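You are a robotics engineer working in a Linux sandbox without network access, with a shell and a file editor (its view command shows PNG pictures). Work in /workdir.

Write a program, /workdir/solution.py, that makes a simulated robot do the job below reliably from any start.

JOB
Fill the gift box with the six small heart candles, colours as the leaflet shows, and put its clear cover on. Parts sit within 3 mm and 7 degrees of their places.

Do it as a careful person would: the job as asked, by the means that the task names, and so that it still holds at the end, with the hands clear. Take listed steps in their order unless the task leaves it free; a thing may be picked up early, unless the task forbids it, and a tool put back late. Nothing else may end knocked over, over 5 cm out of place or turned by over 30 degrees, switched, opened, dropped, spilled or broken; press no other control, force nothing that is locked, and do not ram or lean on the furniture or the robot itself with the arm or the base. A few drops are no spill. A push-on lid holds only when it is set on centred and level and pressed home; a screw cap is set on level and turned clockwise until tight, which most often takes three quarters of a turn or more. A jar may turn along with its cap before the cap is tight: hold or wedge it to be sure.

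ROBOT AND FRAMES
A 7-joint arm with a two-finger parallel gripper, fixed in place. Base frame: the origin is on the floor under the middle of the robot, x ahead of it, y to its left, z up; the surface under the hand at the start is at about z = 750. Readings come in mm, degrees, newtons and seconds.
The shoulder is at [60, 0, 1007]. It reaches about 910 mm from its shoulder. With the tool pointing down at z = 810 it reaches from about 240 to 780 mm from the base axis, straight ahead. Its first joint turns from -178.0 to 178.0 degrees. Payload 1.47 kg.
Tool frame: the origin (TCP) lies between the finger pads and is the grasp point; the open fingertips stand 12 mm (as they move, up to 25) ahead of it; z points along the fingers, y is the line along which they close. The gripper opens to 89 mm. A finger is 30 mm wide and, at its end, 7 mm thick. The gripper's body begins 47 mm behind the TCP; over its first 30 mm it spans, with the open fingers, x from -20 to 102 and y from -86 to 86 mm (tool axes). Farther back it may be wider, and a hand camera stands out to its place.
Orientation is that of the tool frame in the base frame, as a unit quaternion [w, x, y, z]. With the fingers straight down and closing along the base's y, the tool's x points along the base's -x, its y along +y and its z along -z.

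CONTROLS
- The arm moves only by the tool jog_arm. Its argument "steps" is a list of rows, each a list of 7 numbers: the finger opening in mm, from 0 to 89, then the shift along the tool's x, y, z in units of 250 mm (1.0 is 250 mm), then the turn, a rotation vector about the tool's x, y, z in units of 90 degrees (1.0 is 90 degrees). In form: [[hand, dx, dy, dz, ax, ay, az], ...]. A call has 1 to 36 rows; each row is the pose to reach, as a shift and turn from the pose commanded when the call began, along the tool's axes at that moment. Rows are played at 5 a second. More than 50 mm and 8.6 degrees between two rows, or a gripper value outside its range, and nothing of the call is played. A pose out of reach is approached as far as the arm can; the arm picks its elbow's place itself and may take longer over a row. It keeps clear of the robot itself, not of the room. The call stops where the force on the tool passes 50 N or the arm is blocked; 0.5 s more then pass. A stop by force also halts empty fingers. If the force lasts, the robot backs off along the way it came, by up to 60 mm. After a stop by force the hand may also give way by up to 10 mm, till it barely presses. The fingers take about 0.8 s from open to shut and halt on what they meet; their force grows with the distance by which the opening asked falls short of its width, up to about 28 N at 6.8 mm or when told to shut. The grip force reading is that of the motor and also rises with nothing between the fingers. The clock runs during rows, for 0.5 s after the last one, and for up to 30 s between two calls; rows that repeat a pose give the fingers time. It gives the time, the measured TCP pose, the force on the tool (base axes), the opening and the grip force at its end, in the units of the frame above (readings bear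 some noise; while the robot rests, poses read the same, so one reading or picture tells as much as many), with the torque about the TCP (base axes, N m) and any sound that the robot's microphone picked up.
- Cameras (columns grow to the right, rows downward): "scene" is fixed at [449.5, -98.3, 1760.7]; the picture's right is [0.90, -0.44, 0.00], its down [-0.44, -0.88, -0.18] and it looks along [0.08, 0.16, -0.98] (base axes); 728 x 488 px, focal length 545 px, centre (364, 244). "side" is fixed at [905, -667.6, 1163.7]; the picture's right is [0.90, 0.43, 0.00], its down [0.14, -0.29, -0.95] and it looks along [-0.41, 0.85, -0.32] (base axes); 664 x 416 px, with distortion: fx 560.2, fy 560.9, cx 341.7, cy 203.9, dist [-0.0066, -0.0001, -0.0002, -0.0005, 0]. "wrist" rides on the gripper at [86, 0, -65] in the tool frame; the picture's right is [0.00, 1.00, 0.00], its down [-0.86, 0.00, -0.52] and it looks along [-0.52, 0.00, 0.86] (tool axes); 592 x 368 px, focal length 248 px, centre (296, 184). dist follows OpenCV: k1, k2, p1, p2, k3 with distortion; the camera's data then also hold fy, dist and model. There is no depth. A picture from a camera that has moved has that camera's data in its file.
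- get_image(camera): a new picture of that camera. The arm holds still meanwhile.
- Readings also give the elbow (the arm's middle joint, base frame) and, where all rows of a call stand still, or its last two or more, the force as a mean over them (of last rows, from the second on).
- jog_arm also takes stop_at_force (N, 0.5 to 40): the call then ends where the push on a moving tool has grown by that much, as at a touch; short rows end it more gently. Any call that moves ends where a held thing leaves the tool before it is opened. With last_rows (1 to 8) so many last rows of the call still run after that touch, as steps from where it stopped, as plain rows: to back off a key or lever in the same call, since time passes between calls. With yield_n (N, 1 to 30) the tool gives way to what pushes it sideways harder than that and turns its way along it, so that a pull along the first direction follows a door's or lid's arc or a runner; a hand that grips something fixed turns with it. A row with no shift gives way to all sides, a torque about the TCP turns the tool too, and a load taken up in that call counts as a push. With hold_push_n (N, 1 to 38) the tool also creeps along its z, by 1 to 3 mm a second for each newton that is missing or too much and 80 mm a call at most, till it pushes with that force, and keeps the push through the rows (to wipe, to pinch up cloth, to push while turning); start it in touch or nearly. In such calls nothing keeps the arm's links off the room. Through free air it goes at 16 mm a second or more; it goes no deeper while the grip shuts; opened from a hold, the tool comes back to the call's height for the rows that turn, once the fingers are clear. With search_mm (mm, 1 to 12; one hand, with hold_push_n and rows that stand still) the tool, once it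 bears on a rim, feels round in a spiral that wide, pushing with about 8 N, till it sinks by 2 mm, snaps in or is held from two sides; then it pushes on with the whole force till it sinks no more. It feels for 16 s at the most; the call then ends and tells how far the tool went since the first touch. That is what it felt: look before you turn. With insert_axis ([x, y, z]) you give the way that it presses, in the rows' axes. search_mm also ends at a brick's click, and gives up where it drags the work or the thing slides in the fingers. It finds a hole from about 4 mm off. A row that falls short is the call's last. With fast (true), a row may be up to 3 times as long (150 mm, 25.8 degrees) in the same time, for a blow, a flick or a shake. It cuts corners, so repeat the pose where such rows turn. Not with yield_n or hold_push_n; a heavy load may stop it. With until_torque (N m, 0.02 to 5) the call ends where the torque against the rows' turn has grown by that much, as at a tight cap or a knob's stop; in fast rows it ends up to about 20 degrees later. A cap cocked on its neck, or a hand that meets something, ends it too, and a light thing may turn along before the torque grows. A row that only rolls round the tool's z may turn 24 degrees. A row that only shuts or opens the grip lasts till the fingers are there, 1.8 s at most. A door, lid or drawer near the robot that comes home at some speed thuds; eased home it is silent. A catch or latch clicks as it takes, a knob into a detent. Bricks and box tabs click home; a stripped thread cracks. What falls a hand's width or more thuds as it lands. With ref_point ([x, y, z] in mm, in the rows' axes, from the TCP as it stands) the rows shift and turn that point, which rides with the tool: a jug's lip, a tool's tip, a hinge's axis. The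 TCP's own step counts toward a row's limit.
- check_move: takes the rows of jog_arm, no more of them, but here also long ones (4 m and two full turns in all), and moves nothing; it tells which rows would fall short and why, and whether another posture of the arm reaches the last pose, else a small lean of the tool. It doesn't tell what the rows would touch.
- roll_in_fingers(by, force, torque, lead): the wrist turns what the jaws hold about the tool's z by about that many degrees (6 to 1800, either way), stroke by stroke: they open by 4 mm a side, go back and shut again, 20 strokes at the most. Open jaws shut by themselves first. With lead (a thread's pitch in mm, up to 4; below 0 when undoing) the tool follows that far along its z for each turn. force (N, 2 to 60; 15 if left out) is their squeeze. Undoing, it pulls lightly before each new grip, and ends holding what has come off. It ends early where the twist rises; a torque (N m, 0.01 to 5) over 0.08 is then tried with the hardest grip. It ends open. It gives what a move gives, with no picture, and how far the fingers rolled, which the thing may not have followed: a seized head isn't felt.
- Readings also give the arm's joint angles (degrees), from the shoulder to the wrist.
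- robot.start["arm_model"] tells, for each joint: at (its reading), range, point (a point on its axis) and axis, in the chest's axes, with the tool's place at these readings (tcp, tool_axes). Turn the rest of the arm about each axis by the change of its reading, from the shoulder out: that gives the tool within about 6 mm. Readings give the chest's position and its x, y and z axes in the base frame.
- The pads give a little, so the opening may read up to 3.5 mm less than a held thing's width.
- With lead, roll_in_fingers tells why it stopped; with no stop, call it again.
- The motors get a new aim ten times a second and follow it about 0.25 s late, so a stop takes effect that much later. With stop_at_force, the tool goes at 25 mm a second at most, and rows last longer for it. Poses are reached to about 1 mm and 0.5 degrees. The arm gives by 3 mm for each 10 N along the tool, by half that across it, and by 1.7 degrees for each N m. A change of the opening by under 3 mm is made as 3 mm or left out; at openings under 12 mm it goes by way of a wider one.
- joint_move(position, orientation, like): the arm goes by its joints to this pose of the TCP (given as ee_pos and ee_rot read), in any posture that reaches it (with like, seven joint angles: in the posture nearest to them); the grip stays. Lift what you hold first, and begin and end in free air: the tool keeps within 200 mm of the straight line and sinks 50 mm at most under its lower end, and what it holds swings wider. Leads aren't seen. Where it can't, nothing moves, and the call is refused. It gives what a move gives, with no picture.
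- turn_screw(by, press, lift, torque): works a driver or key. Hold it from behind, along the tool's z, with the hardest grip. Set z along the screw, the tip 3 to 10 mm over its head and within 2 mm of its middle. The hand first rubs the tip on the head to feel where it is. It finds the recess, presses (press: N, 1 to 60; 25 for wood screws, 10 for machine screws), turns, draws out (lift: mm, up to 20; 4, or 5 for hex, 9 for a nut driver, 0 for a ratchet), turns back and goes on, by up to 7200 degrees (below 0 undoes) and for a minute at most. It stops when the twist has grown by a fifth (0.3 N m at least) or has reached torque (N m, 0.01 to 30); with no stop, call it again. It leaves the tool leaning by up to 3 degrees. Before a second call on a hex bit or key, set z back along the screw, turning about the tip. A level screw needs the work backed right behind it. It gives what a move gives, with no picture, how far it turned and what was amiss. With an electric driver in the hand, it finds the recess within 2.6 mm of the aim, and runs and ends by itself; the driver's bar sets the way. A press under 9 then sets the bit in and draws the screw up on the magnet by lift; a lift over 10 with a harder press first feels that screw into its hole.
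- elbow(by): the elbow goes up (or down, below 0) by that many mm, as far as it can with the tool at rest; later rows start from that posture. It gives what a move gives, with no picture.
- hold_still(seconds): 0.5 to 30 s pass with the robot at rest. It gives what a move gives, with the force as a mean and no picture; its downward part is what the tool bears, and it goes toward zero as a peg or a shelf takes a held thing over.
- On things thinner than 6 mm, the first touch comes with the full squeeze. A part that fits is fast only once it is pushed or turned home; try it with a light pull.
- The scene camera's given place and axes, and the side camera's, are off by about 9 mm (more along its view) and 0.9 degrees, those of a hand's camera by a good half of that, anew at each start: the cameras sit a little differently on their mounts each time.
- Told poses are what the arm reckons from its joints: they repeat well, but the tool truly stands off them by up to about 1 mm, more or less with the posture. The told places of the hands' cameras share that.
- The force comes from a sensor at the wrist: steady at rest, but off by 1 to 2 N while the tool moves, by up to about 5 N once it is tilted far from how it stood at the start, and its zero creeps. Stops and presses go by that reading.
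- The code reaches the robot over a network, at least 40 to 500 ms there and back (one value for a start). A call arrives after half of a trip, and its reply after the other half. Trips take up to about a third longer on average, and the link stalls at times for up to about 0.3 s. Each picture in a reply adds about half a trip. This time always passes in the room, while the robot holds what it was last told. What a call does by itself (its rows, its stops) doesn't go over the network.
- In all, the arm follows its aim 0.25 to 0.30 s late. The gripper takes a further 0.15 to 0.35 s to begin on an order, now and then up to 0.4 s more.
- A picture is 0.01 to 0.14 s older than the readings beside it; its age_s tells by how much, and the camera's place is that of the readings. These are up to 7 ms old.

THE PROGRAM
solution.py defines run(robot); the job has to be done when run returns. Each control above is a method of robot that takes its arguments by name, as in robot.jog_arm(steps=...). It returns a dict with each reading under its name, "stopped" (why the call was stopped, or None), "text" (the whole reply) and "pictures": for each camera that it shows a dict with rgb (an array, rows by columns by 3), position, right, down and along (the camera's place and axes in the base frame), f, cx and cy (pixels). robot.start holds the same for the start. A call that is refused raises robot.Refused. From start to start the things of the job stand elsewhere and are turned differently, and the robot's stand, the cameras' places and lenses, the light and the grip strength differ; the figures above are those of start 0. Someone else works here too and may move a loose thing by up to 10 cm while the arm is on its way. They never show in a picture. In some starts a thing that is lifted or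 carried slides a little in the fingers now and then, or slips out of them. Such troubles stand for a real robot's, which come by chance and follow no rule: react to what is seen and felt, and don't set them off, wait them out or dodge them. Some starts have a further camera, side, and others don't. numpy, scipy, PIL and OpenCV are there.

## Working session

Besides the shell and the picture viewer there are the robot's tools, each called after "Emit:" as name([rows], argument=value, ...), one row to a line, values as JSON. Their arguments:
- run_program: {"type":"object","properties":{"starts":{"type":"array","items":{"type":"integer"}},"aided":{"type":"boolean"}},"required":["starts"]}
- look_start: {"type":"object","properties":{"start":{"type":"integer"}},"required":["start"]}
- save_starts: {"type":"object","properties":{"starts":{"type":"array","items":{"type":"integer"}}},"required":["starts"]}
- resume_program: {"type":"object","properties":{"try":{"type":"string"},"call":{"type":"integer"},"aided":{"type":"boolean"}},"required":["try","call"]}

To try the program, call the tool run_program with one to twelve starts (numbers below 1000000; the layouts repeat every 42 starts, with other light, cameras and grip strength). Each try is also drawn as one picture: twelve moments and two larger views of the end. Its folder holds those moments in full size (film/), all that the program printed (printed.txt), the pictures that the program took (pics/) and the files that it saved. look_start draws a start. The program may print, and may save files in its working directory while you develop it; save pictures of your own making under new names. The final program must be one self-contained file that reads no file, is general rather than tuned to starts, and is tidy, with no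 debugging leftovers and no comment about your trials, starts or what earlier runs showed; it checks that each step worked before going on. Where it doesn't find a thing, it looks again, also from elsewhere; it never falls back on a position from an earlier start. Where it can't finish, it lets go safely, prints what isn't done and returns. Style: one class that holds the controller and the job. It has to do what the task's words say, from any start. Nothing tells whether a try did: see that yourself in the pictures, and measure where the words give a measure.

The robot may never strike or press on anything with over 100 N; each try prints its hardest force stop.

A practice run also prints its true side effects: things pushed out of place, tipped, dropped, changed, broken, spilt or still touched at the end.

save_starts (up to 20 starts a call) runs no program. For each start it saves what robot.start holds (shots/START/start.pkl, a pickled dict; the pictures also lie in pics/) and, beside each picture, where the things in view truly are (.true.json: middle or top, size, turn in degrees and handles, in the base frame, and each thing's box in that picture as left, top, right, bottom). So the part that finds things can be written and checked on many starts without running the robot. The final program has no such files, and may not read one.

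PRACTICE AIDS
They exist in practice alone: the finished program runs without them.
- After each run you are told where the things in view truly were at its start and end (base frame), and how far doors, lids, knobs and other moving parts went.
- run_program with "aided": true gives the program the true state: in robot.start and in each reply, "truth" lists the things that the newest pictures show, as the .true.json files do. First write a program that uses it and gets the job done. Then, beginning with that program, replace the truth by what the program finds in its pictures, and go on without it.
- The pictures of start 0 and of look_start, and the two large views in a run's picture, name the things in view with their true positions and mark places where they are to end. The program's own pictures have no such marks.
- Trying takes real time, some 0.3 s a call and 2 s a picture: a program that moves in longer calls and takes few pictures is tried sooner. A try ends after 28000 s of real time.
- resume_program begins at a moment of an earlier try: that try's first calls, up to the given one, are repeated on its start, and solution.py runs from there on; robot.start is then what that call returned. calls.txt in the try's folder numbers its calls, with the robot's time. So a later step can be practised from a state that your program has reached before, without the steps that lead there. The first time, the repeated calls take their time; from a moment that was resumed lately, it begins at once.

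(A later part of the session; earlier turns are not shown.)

View /workdir/dev/v/a.png

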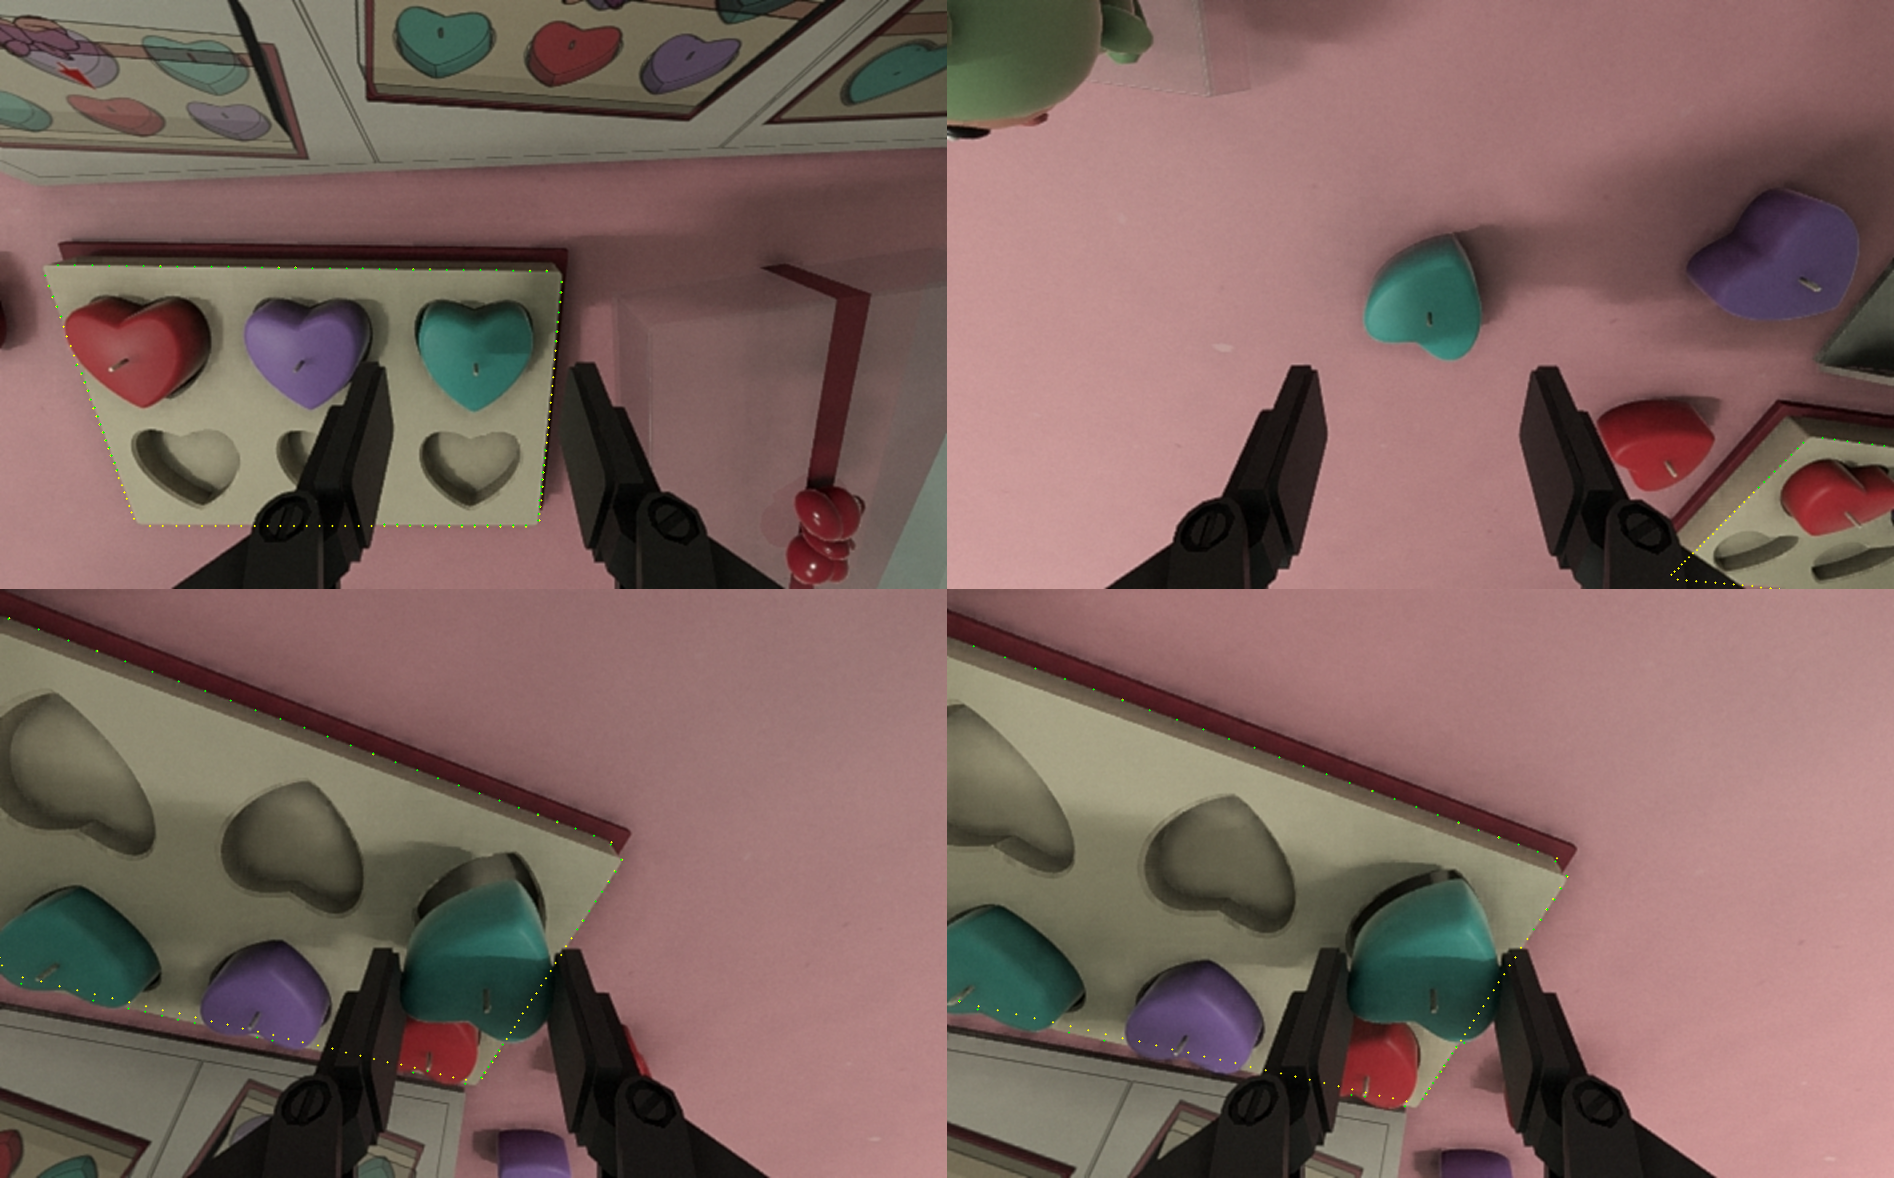

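```bash
cd /workdir/dev && wc -l job.py && sed -n 1,480p job.py
```

```text
1353 job.py
"""Fill the heart gift box as its leaflet shows and put the clear cover on.

Lengths are in mm, angles in degrees. A pose is a 4 x 4 matrix in the base frame. A thing's origin
is the middle of its underside, and hearts point toward their -y. The hand's frame is the tool's,
turned so that z runs up the fingers; its x points toward the wrist camera.
"""
from contextlib import suppress
from copy import copy
from itertools import product
from types import SimpleNamespace

import cv2
import numpy as np
from numpy.linalg import inv, norm
from scipy.interpolate import CubicSpline
from scipy.spatial.transform import Rotation

TABLE = 750.0
COLOURS = ("red", "purple", "teal")

# The parts. The heart's outline is its radius by the angle from the cleft.
BASE, INSERT, POCKET_FLOOR = (224, 154, 5), (212, 142, 19), 9
POCKETS = [(x, y) for y in (32.8, -35.2) for x in (-70, 0, 70)]
HEART = CubicSpline(
    [0, 12, 24, 33, 42, 52, 65, 80, 100, 120, 140, 160, 170, 180],
    [18.23, 20.19, 23.96, 26.64, 27.86, 27.32, 25.07, 22.28, 19.49, 18.01, 17.99, 19.45, 20.94, 22.4])
CANDLE_WIDTH, CANDLE_HEIGHT, BEVEL, WICK = 47, 22.6, 1.4, 33
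COVER, COVER_SEAT, RIBBON, BOW = (219, 149, 42), 5, 12, (50, 29, 60)

# The leaflet, across and up its sheet from the middle heart of the plan's upper row.
LEAN, PLAN_RISE = 60, 90
SHEET, PLAN_FRAME = (-345, 75, -83, 214), (-60.5, 60.5, -61.5, 21.5)
PLAN_HEARTS = [(x, y) for y in (0, -37) for x in (-38, 0, 38)]

# The arm.
UPPER_ARM, FOREARM, FOREARM_BEND, WRIST_LENGTH, WRIST_OFFSET = 297.7, 351.2, 12.75, 246.8, 76.0
FLIP = np.diag([1.0, -1.0, -1.0, 1.0])
WIDE_OPEN, HOVER = 89.0, 45.0

# The map of the table, and the expected error of a pose (x, y, z, turns about them) before a fit.
CELL, CELLS = 2.0, 640
FLAT, SHIFTED, FREE = (20, 20, 0, 0, 0, 20), (1, 1, 0, 0, 0, 0.5), (20, 20, 20, 10, 10, 20)
SLID, LOOSE, SETTLED = (0, 0.2, 5, 0, 3, 0.5), (3, 1, 5, 1, 5, 3), (2, 2, 1, 2, 2, 2)
MOUNT = (6, 6, 6, 0.7, 0.7, 0.7)
NUDGES = [(0, 0), (0, 0), (0, -2), (2, 0), (0, 2), (-2, 0)]


def pose_of(x=0, y=0, z=0, yaw=0, pitch=0, roll=0):
    """Poses from coordinates, which may be arrays."""
    values = np.stack(np.broadcast_arrays(x, y, z, yaw, pitch, roll), -1).astype(float)
    flat = values.reshape(-1, 6)
    poses = np.tile(np.eye(4), (len(flat), 1, 1))
    poses[:, :3, :3] = Rotation.from_euler("ZYX", flat[:, 3:], degrees=True).as_matrix()
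    poses[:, :3, 3] = flat[:, :3]
    return poses.reshape(values.shape[:-1] + (4, 4))


def coordinates(pose):
    return np.r_[pose[:3, 3], Rotation.from_matrix(pose[:3, :3]).as_euler("ZYX", degrees=True)]


def yaw_of(pose):
    return np.degrees(np.arctan2(pose[1, 0], pose[0, 0]))


def carried(pose, points):
    """Points of a frame in its parent frame."""
    return points @ np.swapaxes(pose[..., :3, :3], -1, -2) + pose[..., None, :3, 3]


def raised(pose, by):
    return pose_of(z=by) @ pose


def apart(a, b):
    """Distance and angle between two poses."""
    turn = Rotation.from_matrix(a[:3, :3].T @ b[:3, :3]).magnitude()
    return norm(a[:3, 3] - b[:3, 3]), np.degrees(turn)


def within(a, b, distance, angle):
    return all(np.less(apart(a, b), (distance, angle)))


def lean_of(poses):
    """The angle between a pose's z and the upright."""
    return np.degrees(np.arccos(np.clip(poses[..., 2, 2], -1, 1)))


def unit(vectors):
    return vectors / (norm(vectors, axis=-1, keepdims=True) + 1e-12)


def dot(a, b):
    return (a * b).sum(-1, keepdims=True)


def at_height(points, z):
    points = np.asarray(points, float)
    return np.c_[points[:, :2], np.broadcast_to(z, len(points))]


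def rectangle(length, width):
    return np.array([(1, 1), (-1, 1), (-1, -1), (1, -1)]) * (length / 2, width / 2)


def block(*spans, step=14):
    """Points on the surface of a block given by its spans in x, y and z."""
    axes = [np.linspace(a, b, int(np.ceil(abs(b - a) / step)) + 1) for a, b in spans]
    points = np.array(list(product(*axes)))
    return points[np.isclose(points[..., None], spans).any((1, 2))]


def lattice(middle, span, rise, step):
    """Points round a middle, up to span aside and up to rise above and below."""
    flat, upright = (np.arange(-(size // step), size // step + 1) * step for size in (span, rise))
    return middle + np.stack(np.meshgrid(flat, flat, upright), -1).reshape(-1, 3)


def stroke(a, b, outward, count):
    """Samples of a straight edge; each row holds a point, the tangent and the outward side."""
    a, b = np.array(a, float), np.array(b, float)
    points = a + (b - a) * (np.arange(count)[:, None] + 1) / (count + 1)
    return np.hstack([points, np.tile(np.r_[unit(b - a), outward], (count, 1))])


def border(corners, count):
    """Samples of the edges of a flat rectangle."""
    return np.vstack([stroke(a, b, unit((a + b) / 2 - corners.mean(0)), count)
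                      for a, b in zip(corners, np.roll(corners, -1, 0))])


def heart(count):
    """Points of a candle's outline and their outward normals."""
    angle = (np.arange(count) + 0.5) * 360 / count - 180
    points = HEART(abs(angle))[:, None] * np.c_[np.sin(np.radians(angle)), np.cos(np.radians(angle))]
    along = unit(np.roll(points, -1, 0) - np.roll(points, 1, 0))
    return at_height(points, 0), at_height(np.c_[-along[:, 1], along[:, 0]], 0)


def on_sheet(points):
    """Points of the leaflet's sheet in the leaflet's frame."""
    x, s = np.asarray(points, float).T
    return np.c_[x, s * np.cos(np.radians(LEAN)), (s + PLAN_RISE) * np.sin(np.radians(LEAN))]


def pinch(turn):
    """Where fingers that are turned so meet a candle's outline: the middle between them, and their offset."""
    level = pose_of(yaw=turn)[:3, :3]
    outline = heart(180)[0] @ level
    left, right = (outline[side * outline[:, 1] > (side * outline[:, 1]).max() - 0.5].mean(0) for side in (1, -1))
    return level @ (left + right) / 2, abs(left - right)[0]


def capsized(pose):
    """The pose of a candle that fills the same space with its other face up."""
    return pose @ pose_of(z=CANDLE_HEIGHT, pitch=180)


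def fingertip(opening):
    """How far the fingertips stand ahead of the TCP."""
    return np.interp(opening, [0, 15, 30, 45, 55, 70, 89], [24.3, 25, 25, 23.4, 22.1, 18.7, 12.3])


class GiftBoxJob:
    """The controller, its picture of the table, and the job."""

    def __init__(self, robot):
        self.robot = robot
        self.troubles = RuntimeError, robot.Refused
        self.state = robot.start
        self.opening = WIDE_OPEN
        chest = np.array(self.state["chest axes"]).T
        self.shoulder = self.state["chest position"] + chest @ self.state["arm_model"]["point"][1]
        self.lens = inv(self.hand) @ self.told_pose(self.state["pictures"]["wrist"])
        self.mount = np.eye(4)
        self.calibrated = False

        scene = self.told_pose(self.state["pictures"]["scene"])
        self.middle = self.on_level(scene[:3, 3], scene[:3, 2], TABLE)
        span = (np.arange(CELLS) - CELLS / 2) * CELL
        self.cells = np.stack(np.meshgrid(span, span, [0]), -1)[:, :, 0] + self.middle
        self.table = np.zeros((CELLS, CELLS), np.uint8)

        self.box, self.cover, self.leaflet = map(self.thing, ("box", "cover", "leaflet"))
        self.candles, self.held = [], None
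        self.pockets, self.seat = [], self.place("cover", 0, 0, COVER_SEAT)

    @staticmethod
    def thing(kind, pose=None):
        """Something loose. It is sure once the wrist camera has measured it, askew if not flat on the table;
        checks counts how often it had to be looked at closely where it lies."""
        return SimpleNamespace(kind=kind, pose=pose, sure=False, askew=False, seen_from=None, checks=0, in_hand=None)

    @staticmethod
    def place(kind, *position):
        """Where a part belongs, in the box's frame."""
        return SimpleNamespace(kind=kind, pose=pose_of(*position), filled=False)

    def goal(self, place):
        return self.box.pose @ place.pose

    @property
    def filled(self):
        return [pocket for pocket in self.pockets if pocket.filled]

    @staticmethod
    def name(kind):
        return f"{kind} candle" if kind in COLOURS else kind

    # ---- Pictures ----

    @staticmethod
    def told_pose(picture):
        pose = np.eye(4)
        axes = np.array([picture["right"], picture["down"], picture["along"]]).T
        pose[:3, :3], pose[:3, 3] = Rotation.from_matrix(axes).as_matrix(), picture["position"]
        return pose

    @staticmethod
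    def on_level(origin, ray, z):
        return origin + ray * (z - origin[2]) / ray[2]

    def camera(self, view):
        return view.told @ self.mount if view.wrist else view.told

    def look(self, camera="wrist"):
        return self.view_of(self.robot.get_image(camera=camera)["pictures"][camera], camera == "wrist")

    def view_of(self, picture, wrist):
        """A picture with its colour classes (-1 to 1) and the shades in which outlines are found."""
        image = cv2.GaussianBlur(np.asarray(picture["rgb"], np.float32), (0, 0), 0.6) + 8
        green = image[..., 1]
        warm, blue, light = np.log(image[..., 0] / green), np.log(image[..., 2] / green), image.max(2)

        def both(*margins):
            return np.clip(np.min(margins, 0) / 0.05, -1, 1).astype(np.float32)

        lit = (light - 36) / 100
        classes = dict(
            red=both(warm - 0.58, blue + 0.12, lit), teal=both(-0.3 - warm, 0.12 - blue, lit),
            purple=both(blue - 0.19, warm - 0.02, 0.5 - warm, lit), warm=both(warm - 0.17, lit),
            pale=both(0.17 - warm, warm + 0.14, 0.06 - blue, lit - 0.15),
            table=both(warm - 0.17, 0.55 - warm, blue + 0.1, 0.2 - blue, lit))
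        inks = [both(warm - 0.42, lit), both(blue - 0.09, 0.42 - warm, warm + 0.08, lit), both(-0.2 - warm, lit)]
        classes["ink"] = np.max(inks, 0)
        shades = dict(red=warm / 0.8, teal=-warm, purple=blue / 0.4, leaflet=-warm / 0.4,
                      box=green / 50, cover=-green / 50)
        view = SimpleNamespace(
            wrist=wrist, told=self.told_pose(picture), f=picture["f"], image=image, classes=classes, inks=inks,
            shades=shades, centre=np.array([picture["cx"], picture["cy"]]) - 0.5, open=np.ones_like(green))
        if wrist:
            view.hand = view.told @ inv(self.lens)
            for part in self.finger_parts(self.state["grip_width"]):
                self.blank(view, view.open, carried(view.hand, part), 4)
        return view

    def project(self, view, points):
        camera = self.camera(view)
        local = (points - camera[:3, 3]) @ camera[:3, :3]
        pixels = view.f * local[..., :2] / np.maximum(local[..., 2:], 1) + view.centre
        return np.clip(pixels, -1e4, 1e4)

    def blank(self, view, mask, points, margin):
        """Clears the part of a mask that a convex body covers."""
        hull = cv2.convexHull(np.round(self.project(view, points)).astype(np.int32))
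        cv2.fillConvexPoly(mask, hull, 0)
        cv2.polylines(mask, [hull], True, 0, 2 * margin)

    @staticmethod
    def sample(image, pixels):
        """Values at pixels; 0 outside the picture."""
        grid = pixels.astype(np.float32).reshape(-1, pixels.shape[-2], 2)
        return cv2.remap(image, grid, None, cv2.INTER_LINEAR).reshape(pixels.shape[:-1] + image.shape[2:])

    # ---- Finding things in a picture ----

    @staticmethod
    def outline(kind, eye):
        """Samples of the edges by which a thing is measured, as seen from eye (in its frame)."""
        if kind == "box":
            return border(at_height(rectangle(*INSERT[:2]), INSERT[2]), 30)
        if kind == "leaflet":
            sheet, frame = (on_sheet([(a, c), (b, c), (b, d), (a, d)]) for a, b, c, d in (SHEET, PLAN_FRAME))
            return np.vstack([border(sheet, 30)[:30], border(frame, 12) * np.repeat([1, 1, -1], 3)])
        if kind == "cover":
            end, side, top = COVER[0] / 2, RIBBON / 2, COVER[2]
            edges = []
            for a, b in product((-1, 1), repeat=2):
                edges += [stroke((a * 32, b * side, top), (a * end, b * side, top), (0, b, 0), 14),
                          stroke((a * end, 0, top), (a * end, b * side, top), (a, 0, 0), 3),
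                          stroke((a * end, b * side, 0), (a * end, b * side, top - 14), (0, b, 0), 6),
                          stroke((a * end, 0, 0), (a * end, b * side, 0), (0, 0, -1), 3)]
            return np.vstack(edges)
        points, normals = heart(72)
        points -= BEVEL * normals
        tangents, up = np.cross(normals, (0, 0, 1)), np.array([0.0, 0.0, 1.0])
        facing = dot(normals, eye - points)[:, 0] > 0
        edges = []
        for z, sign in ((BEVEL, -1), (CANDLE_HEIGHT - BEVEL, 1)):
            rim = facing != (sign * (eye[2] - z) > 0)
            edges.append(np.hstack([at_height(points, z), tangents, normals + sign * up])[rim])
        for k in np.flatnonzero((facing != np.roll(facing, 1)) & (norm(points - (0, 18, 0), axis=1) > 10)):
            edges.append(stroke(points[k], points[k] + CANDLE_HEIGHT * up, normals[k], 3))
        edges = np.vstack(edges)
        across = unit(np.cross(edges[:, 3:6], edges[:, :3] - eye))
        edges[:, 6:] = across * np.sign(dot(across, edges[:, 6:]))
        edges[:, :3] += BEVEL * edges[:, 6:]
        return edges

    def probes(self, kind, eye):
        """Groups of points of a thing with the colour class that they show (or lack) and a weight."""
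        if kind == "box":
            def rings(*grown):
                return np.vstack([border(at_height(rectangle(INSERT[0] + by, INSERT[1] + by), INSERT[2]),
                                         5)[:, :3] for by in grown])
            return [(rings(-8, -22), "pale", 0.5), (rings(20, 40), "warm", 0.5)]
        if kind == "cover":
            along = [-104, -90, -75, -60, -45, 45, 60, 75, 90, 104]
            ribbon = at_height([(x, 0) for x in along], COVER[2])
            beside = at_height([*product(along, (-15, 15)), (-124, 0), (124, 0)], COVER[2])
            bow = at_height(list(product((-14, 14), (-8, 8))), COVER[2] + 8)
            return [(ribbon, "red", 0.45), (beside, "red", -0.35), (bow, "red", 0.2)]
        if kind == "leaflet":
            left, right, foot, _ = SHEET
            across = np.linspace(left + 15, right - 10, 12)
            paper = on_sheet([*product(across, (foot + 8, 45)), *product((-19, 19), (-50, -30, 10))])
            before = on_sheet([(x, -PLAN_RISE) for x in across]) - (0, 10, 0)
            frame = on_sheet([*product((-40, 0, 40), (-60, 20)), *product((-59, 59), (-40, 0))])
            return [(on_sheet(PLAN_HEARTS), "ink", 0.35), (paper, "pale", 0.35), (before, "pale", -0.2),
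                    (frame, "warm", 0.1)]
        edges = self.outline(kind, eye)[::2]
        return [(edges[:, :3] - 3 * edges[:, 6:], kind, 0.5), (edges[:, :3] + 3 * edges[:, 6:], kind, -0.5)]

    def search(self, views, kind, places, turns):
        """Scores and poses, the best first: for each turn the best of the places for the thing's mark."""
        mark, colour = self.mark(kind)
        classes = [{name: image * view.open for name, image in view.classes.items()} for view in views]
        shown = sum(np.concatenate([self.sample(shows[colour], self.project(view, part[:, None]))[:, 0]
                                    for part in np.array_split(places, 8)]) for view, shows in zip(views, classes))
        places, found = places[shown >= min(shown.max(), 0.01)], []
        for turn in turns if shown.max() > 0 else ():
            score = 0
            for view, shows in zip(views, classes):
                eye = (self.camera(view)[:3, 3] - places.mean(0)) @ turn[:3, :3] + mark
                for points, name, weight in self.probes(kind, eye):
                    pixels = self.project(view, places[:, None] + carried(turn, points - mark))
                    score = score + weight * self.sample(shows[name], pixels).mean(1) / len(views)
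            found.append((score.max(), pose_of(*places[score.argmax()]) @ turn @ pose_of(*-mark)))
        return sorted(found, key=lambda entry: -entry[0])

    @staticmethod
    def mark(kind):
        """A point on a thing's upright axis and the colour class that it shows from every side."""
        height, colour = dict(box=(INSERT[2], "pale"), cover=(COVER[2] + 6, "red"),
                              leaflet=(on_sheet([(0, 0)])[0, 2], "ink")).get(kind, (12, kind))
        return np.array([0, 0, height], float), colour

    def match(self, view, kind, pose, reach):
        """Pairs the outline's points with edges within reach. Its sight is the share of the outline that is
        in the picture, its support the share of that which lies on an edge."""
        eye = inv(self.camera(view)) @ pose
        edges = self.outline(kind, inv(eye)[:3, 3])
        points = carried(pose, edges[:, :3])
        local = carried(eye, edges[:, :3])
        across = np.cross(edges[:, 3:6] @ eye[:3, :3].T, local)
        normals = unit((across * np.sign(dot(across, edges[:, 6:] @ eye[:3, :3].T)))[:, :2])
        pixels, zoom = self.project(view, points), view.f / np.maximum(local[:, 2], 1)
        limit = np.clip(reach * zoom, 2.5, 24)[:, None]
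        offsets = np.arange(-np.ceil(limit.max()) - 1, np.ceil(limit.max()) + 1.1, 0.5)
        lines = pixels[:, None] + normals[:, None] * offsets[:, None]
        shade, clear = self.sample(view.shades[kind], lines), self.sample(view.open, lines) > 0.99
        if kind in COLOURS and self.calibrated:
            clear[self.over_box(points) & (points[:, 2] < TABLE + INSERT[2] - 1)] = False
        slope = np.where(clear[:, :-2] & clear[:, 2:], shade[:, :-2] - shade[:, 2:], np.nan)
        before, here, after, offsets = slope[:, :-2], slope[:, 1:-1], slope[:, 2:], offsets[2:-2]
        peaks = np.where((here >= before) & (here > after) & (abs(offsets) <= limit), here, 0)
        index = np.arange(len(edges)), (peaks * (1 - 0.5 * (offsets / limit) ** 2)).argmax(1)
        found, sharp = peaks[index] > 0.05, np.clip(peaks[index] / 0.22, 0, 1)
        bulge = np.where(found, (before - 2 * here + after)[index], -1)
        shift = offsets[index[1]] + np.where(found, (before - after)[index], 0) / bulge / 4
        if kind in COLOURS:
            # A change of hue leans toward the darker side; the mix of the two colours shows the true edge.
            lines = pixels[:, None] + normals[:, None] * (shift[:, None] + np.linspace(-2.5, 2.5, 11))[..., None]
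            colours = self.sample(view.image, lines)
            colours -= colours[:, -1:]
            mix = np.clip(dot(colours, colours[:, :1]) / (dot(colours[:, :1], colours[:, :1]) + 1), 0, 1)
            shift += (mix.sum((1, 2)) - 5.5) / 2 * sharp
        sighted = clear[:, 2:-2][:, abs(offsets) <= 2].all(1)
        close = np.exp(-0.5 * (shift * np.maximum(sharp, 0.4) / np.maximum(0.9, 0.6 * zoom)) ** 2)
        return SimpleNamespace(
            points=edges[found, :3], pixels=(pixels + normals * shift[:, None])[found], normals=normals[found],
            weights=sharp[found] ** 2, sight=sighted.mean(),
            support=(close * found)[sighted].sum() / max(sighted.sum(), 1))

    def fit(self, kind, pose, views, spread, reach=5, pivot=np.eye(4), mount=(0,) * 6, seeds=None):
        """Fits a pose to the outline in some views; spread holds in the frame pivot of the thing. With mount,
        the wrist camera's mount is fitted too, from the edges that seeds (poses in each camera's frame) lie on."""
        scale, moved = np.r_[spread, mount] * np.tile(np.repeat([1, np.pi / 180], 3), 2), np.zeros(12)
        for turn, share in enumerate((1, 1, 1, 0.7, 0.5, 0.3, 0.3, 0.3)):
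            hessian, gradient = np.eye(12), moved.copy()
            for (k, view), (part, place) in product(enumerate(views), self.parts(kind)):
                start = self.camera(view) @ seeds[k] if seeds and turn < 6 else pose
                seen = self.match(view, part, start @ place, reach * share)
                if not len(seen.points):
                    continue
                eye, points = inv(self.camera(view)) @ pose @ pivot, carried(inv(pivot) @ place, seen.points)
                local = carried(eye, points)
                rays = local[:, :2] / local[:, 2:]
                errors = dot(view.f * rays + view.centre - seen.pixels, seen.normals)[:, 0]
                by_place = np.c_[seen.normals, -dot(rays, seen.normals)] * view.f / local[:, 2:]
                by_thing = by_place @ eye[:3, :3]
                slopes = scale * np.c_[by_thing, np.cross(points, by_thing), -by_place, np.cross(by_place, local)]
                weights = seen.weights / (1 + (errors / max(0.7, 2 * np.median(abs(errors)))) ** 2)
                hessian += slopes.T @ (slopes * weights[:, None])
                gradient += slopes.T @ (errors * weights)
            step = -np.linalg.solve(hessian, gradient)
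            moved += step
            changes = [pose_of(*part[:3], *np.degrees(part[:2:-1])) for part in np.split(step * scale, 2)]
            pose, self.mount = pose @ pivot @ changes[0] @ inv(pivot), self.mount @ changes[1]
        return pose

    def parts(self, kind):
        """What a thing is measured by. The cover blurs the box's edges, so a full box's candles count too."""
        inside = self.pockets if kind == "box" and len(self.filled) == len(POCKETS) else []
        return [(kind, np.eye(4))] + [(pocket.kind, pocket.pose) for pocket in inside]

    def support(self, view, kind, pose):
        seen = [self.match(view, part, pose @ place, 2) for part, place in self.parts(kind)]
        return np.mean([part.support for part in seen if part.sight > 0.25] or [0])

    def fits(self, view, kind, pose):
        return self.support(view, kind, pose) > (0.6 if kind in COLOURS else 0.5)

    @staticmethod
    def distinct(found, count, angle):
        """The first poses of a search that are turned well apart."""
        poses = []
        for _, pose in found:
            if len(poses) < count and all(apart(pose, other)[1] > angle for other in poses):
                poses.append(pose)
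        return poses

    def find(self, view, kind, near, span, rough=False):
        """The pose of a thing that stands on the table within span of near, or None. Only in a rough search
        may its outline fail to fit."""
        step, turn = (3, 12) if kind in COLOURS else (5, 4) if kind == "cover" else (7, 6)
        mark = self.mark(kind)[0]
        turns = pose_of(yaw=np.arange(0, 180 if kind in ("box", "cover") else 360, turn))
        found = self.search([view], kind, lattice(np.r_[near[:2], TABLE] + mark, span, 0, step), turns)
        poses, free = [], rough and view.wrist and kind == "box"
        for pose, rise in product(self.distinct(found, 3 if kind in COLOURS else 1, 70),
                                  range(-16, 17, 8) if free else [0]):
            turns = pose_of(yaw=yaw_of(pose) + turn * np.linspace(-1, 1, 5))
            places = lattice(pose[:3, 3] + mark + (0, 0, rise), step + abs(rise), 0, step / 2)
            for score, pose in self.search([view], kind, places, turns)[:1]:
                if score > (0.62 if kind == "leaflet" else 0.45):
                    fitted = self.fit(kind, pose, [view], FREE, 8) if free else self.fit(kind, pose, [view], FLAT, 4)
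                    poses += [fitted] if self.fits(view, kind, fitted) else [pose] if rough else []
        return max(poses, key=lambda pose: self.support(view, kind, pose), default=None)

    def find_askew(self, views, kind, near):
        """The pose of a candle or the cover that may lie any way, from several views, or None."""
        if kind == "cover":
            places = lattice(np.r_[near[:2], TABLE + COVER[2] + 26], 50, 24, 6)
            turns = pose_of(0, 0, 0, *np.meshgrid(np.arange(0, 180, 4), (-12, 0, 12), (-14, 0, 14)))
        else:
            places = lattice(np.r_[near[:2], TABLE + 36], 90, 24, 6)
            core = block((-9, 9), (-9, 9), (-6, 6), step=12)
            solid = sum(self.sample(view.classes[kind] * view.open, self.project(view, places[:, None] + core)).mean(1)
                        for view in views)
            best = places[(solid > solid.max() - 0.15) & (norm(places - places[solid.argmax()], axis=1) < 30)]
            places = lattice(best.mean(0), 8, 8, 4)
            leans = [pose_of(yaw=way, pitch=lean) @ pose_of(yaw=-way) for lean in range(0, 91, 18)
                     for way in np.linspace(0, 360, 1 + int(16 * np.sin(np.radians(lean))), endpoint=False)]
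            turns = np.array(leans)[:, None] @ pose_of(yaw=np.arange(0, 360, 24))
        found = self.search(views, kind, places, turns.reshape(-1, 4, 4))
        middle = pose_of(*self.mark(kind)[0])
        poses = [self.fit(kind, pose, views, FREE, 6, middle) for pose in self.distinct(found, 24, 12)]
        scores = [np.mean([self.support(view, kind, pose) for view in views]) for pose in poses]
```

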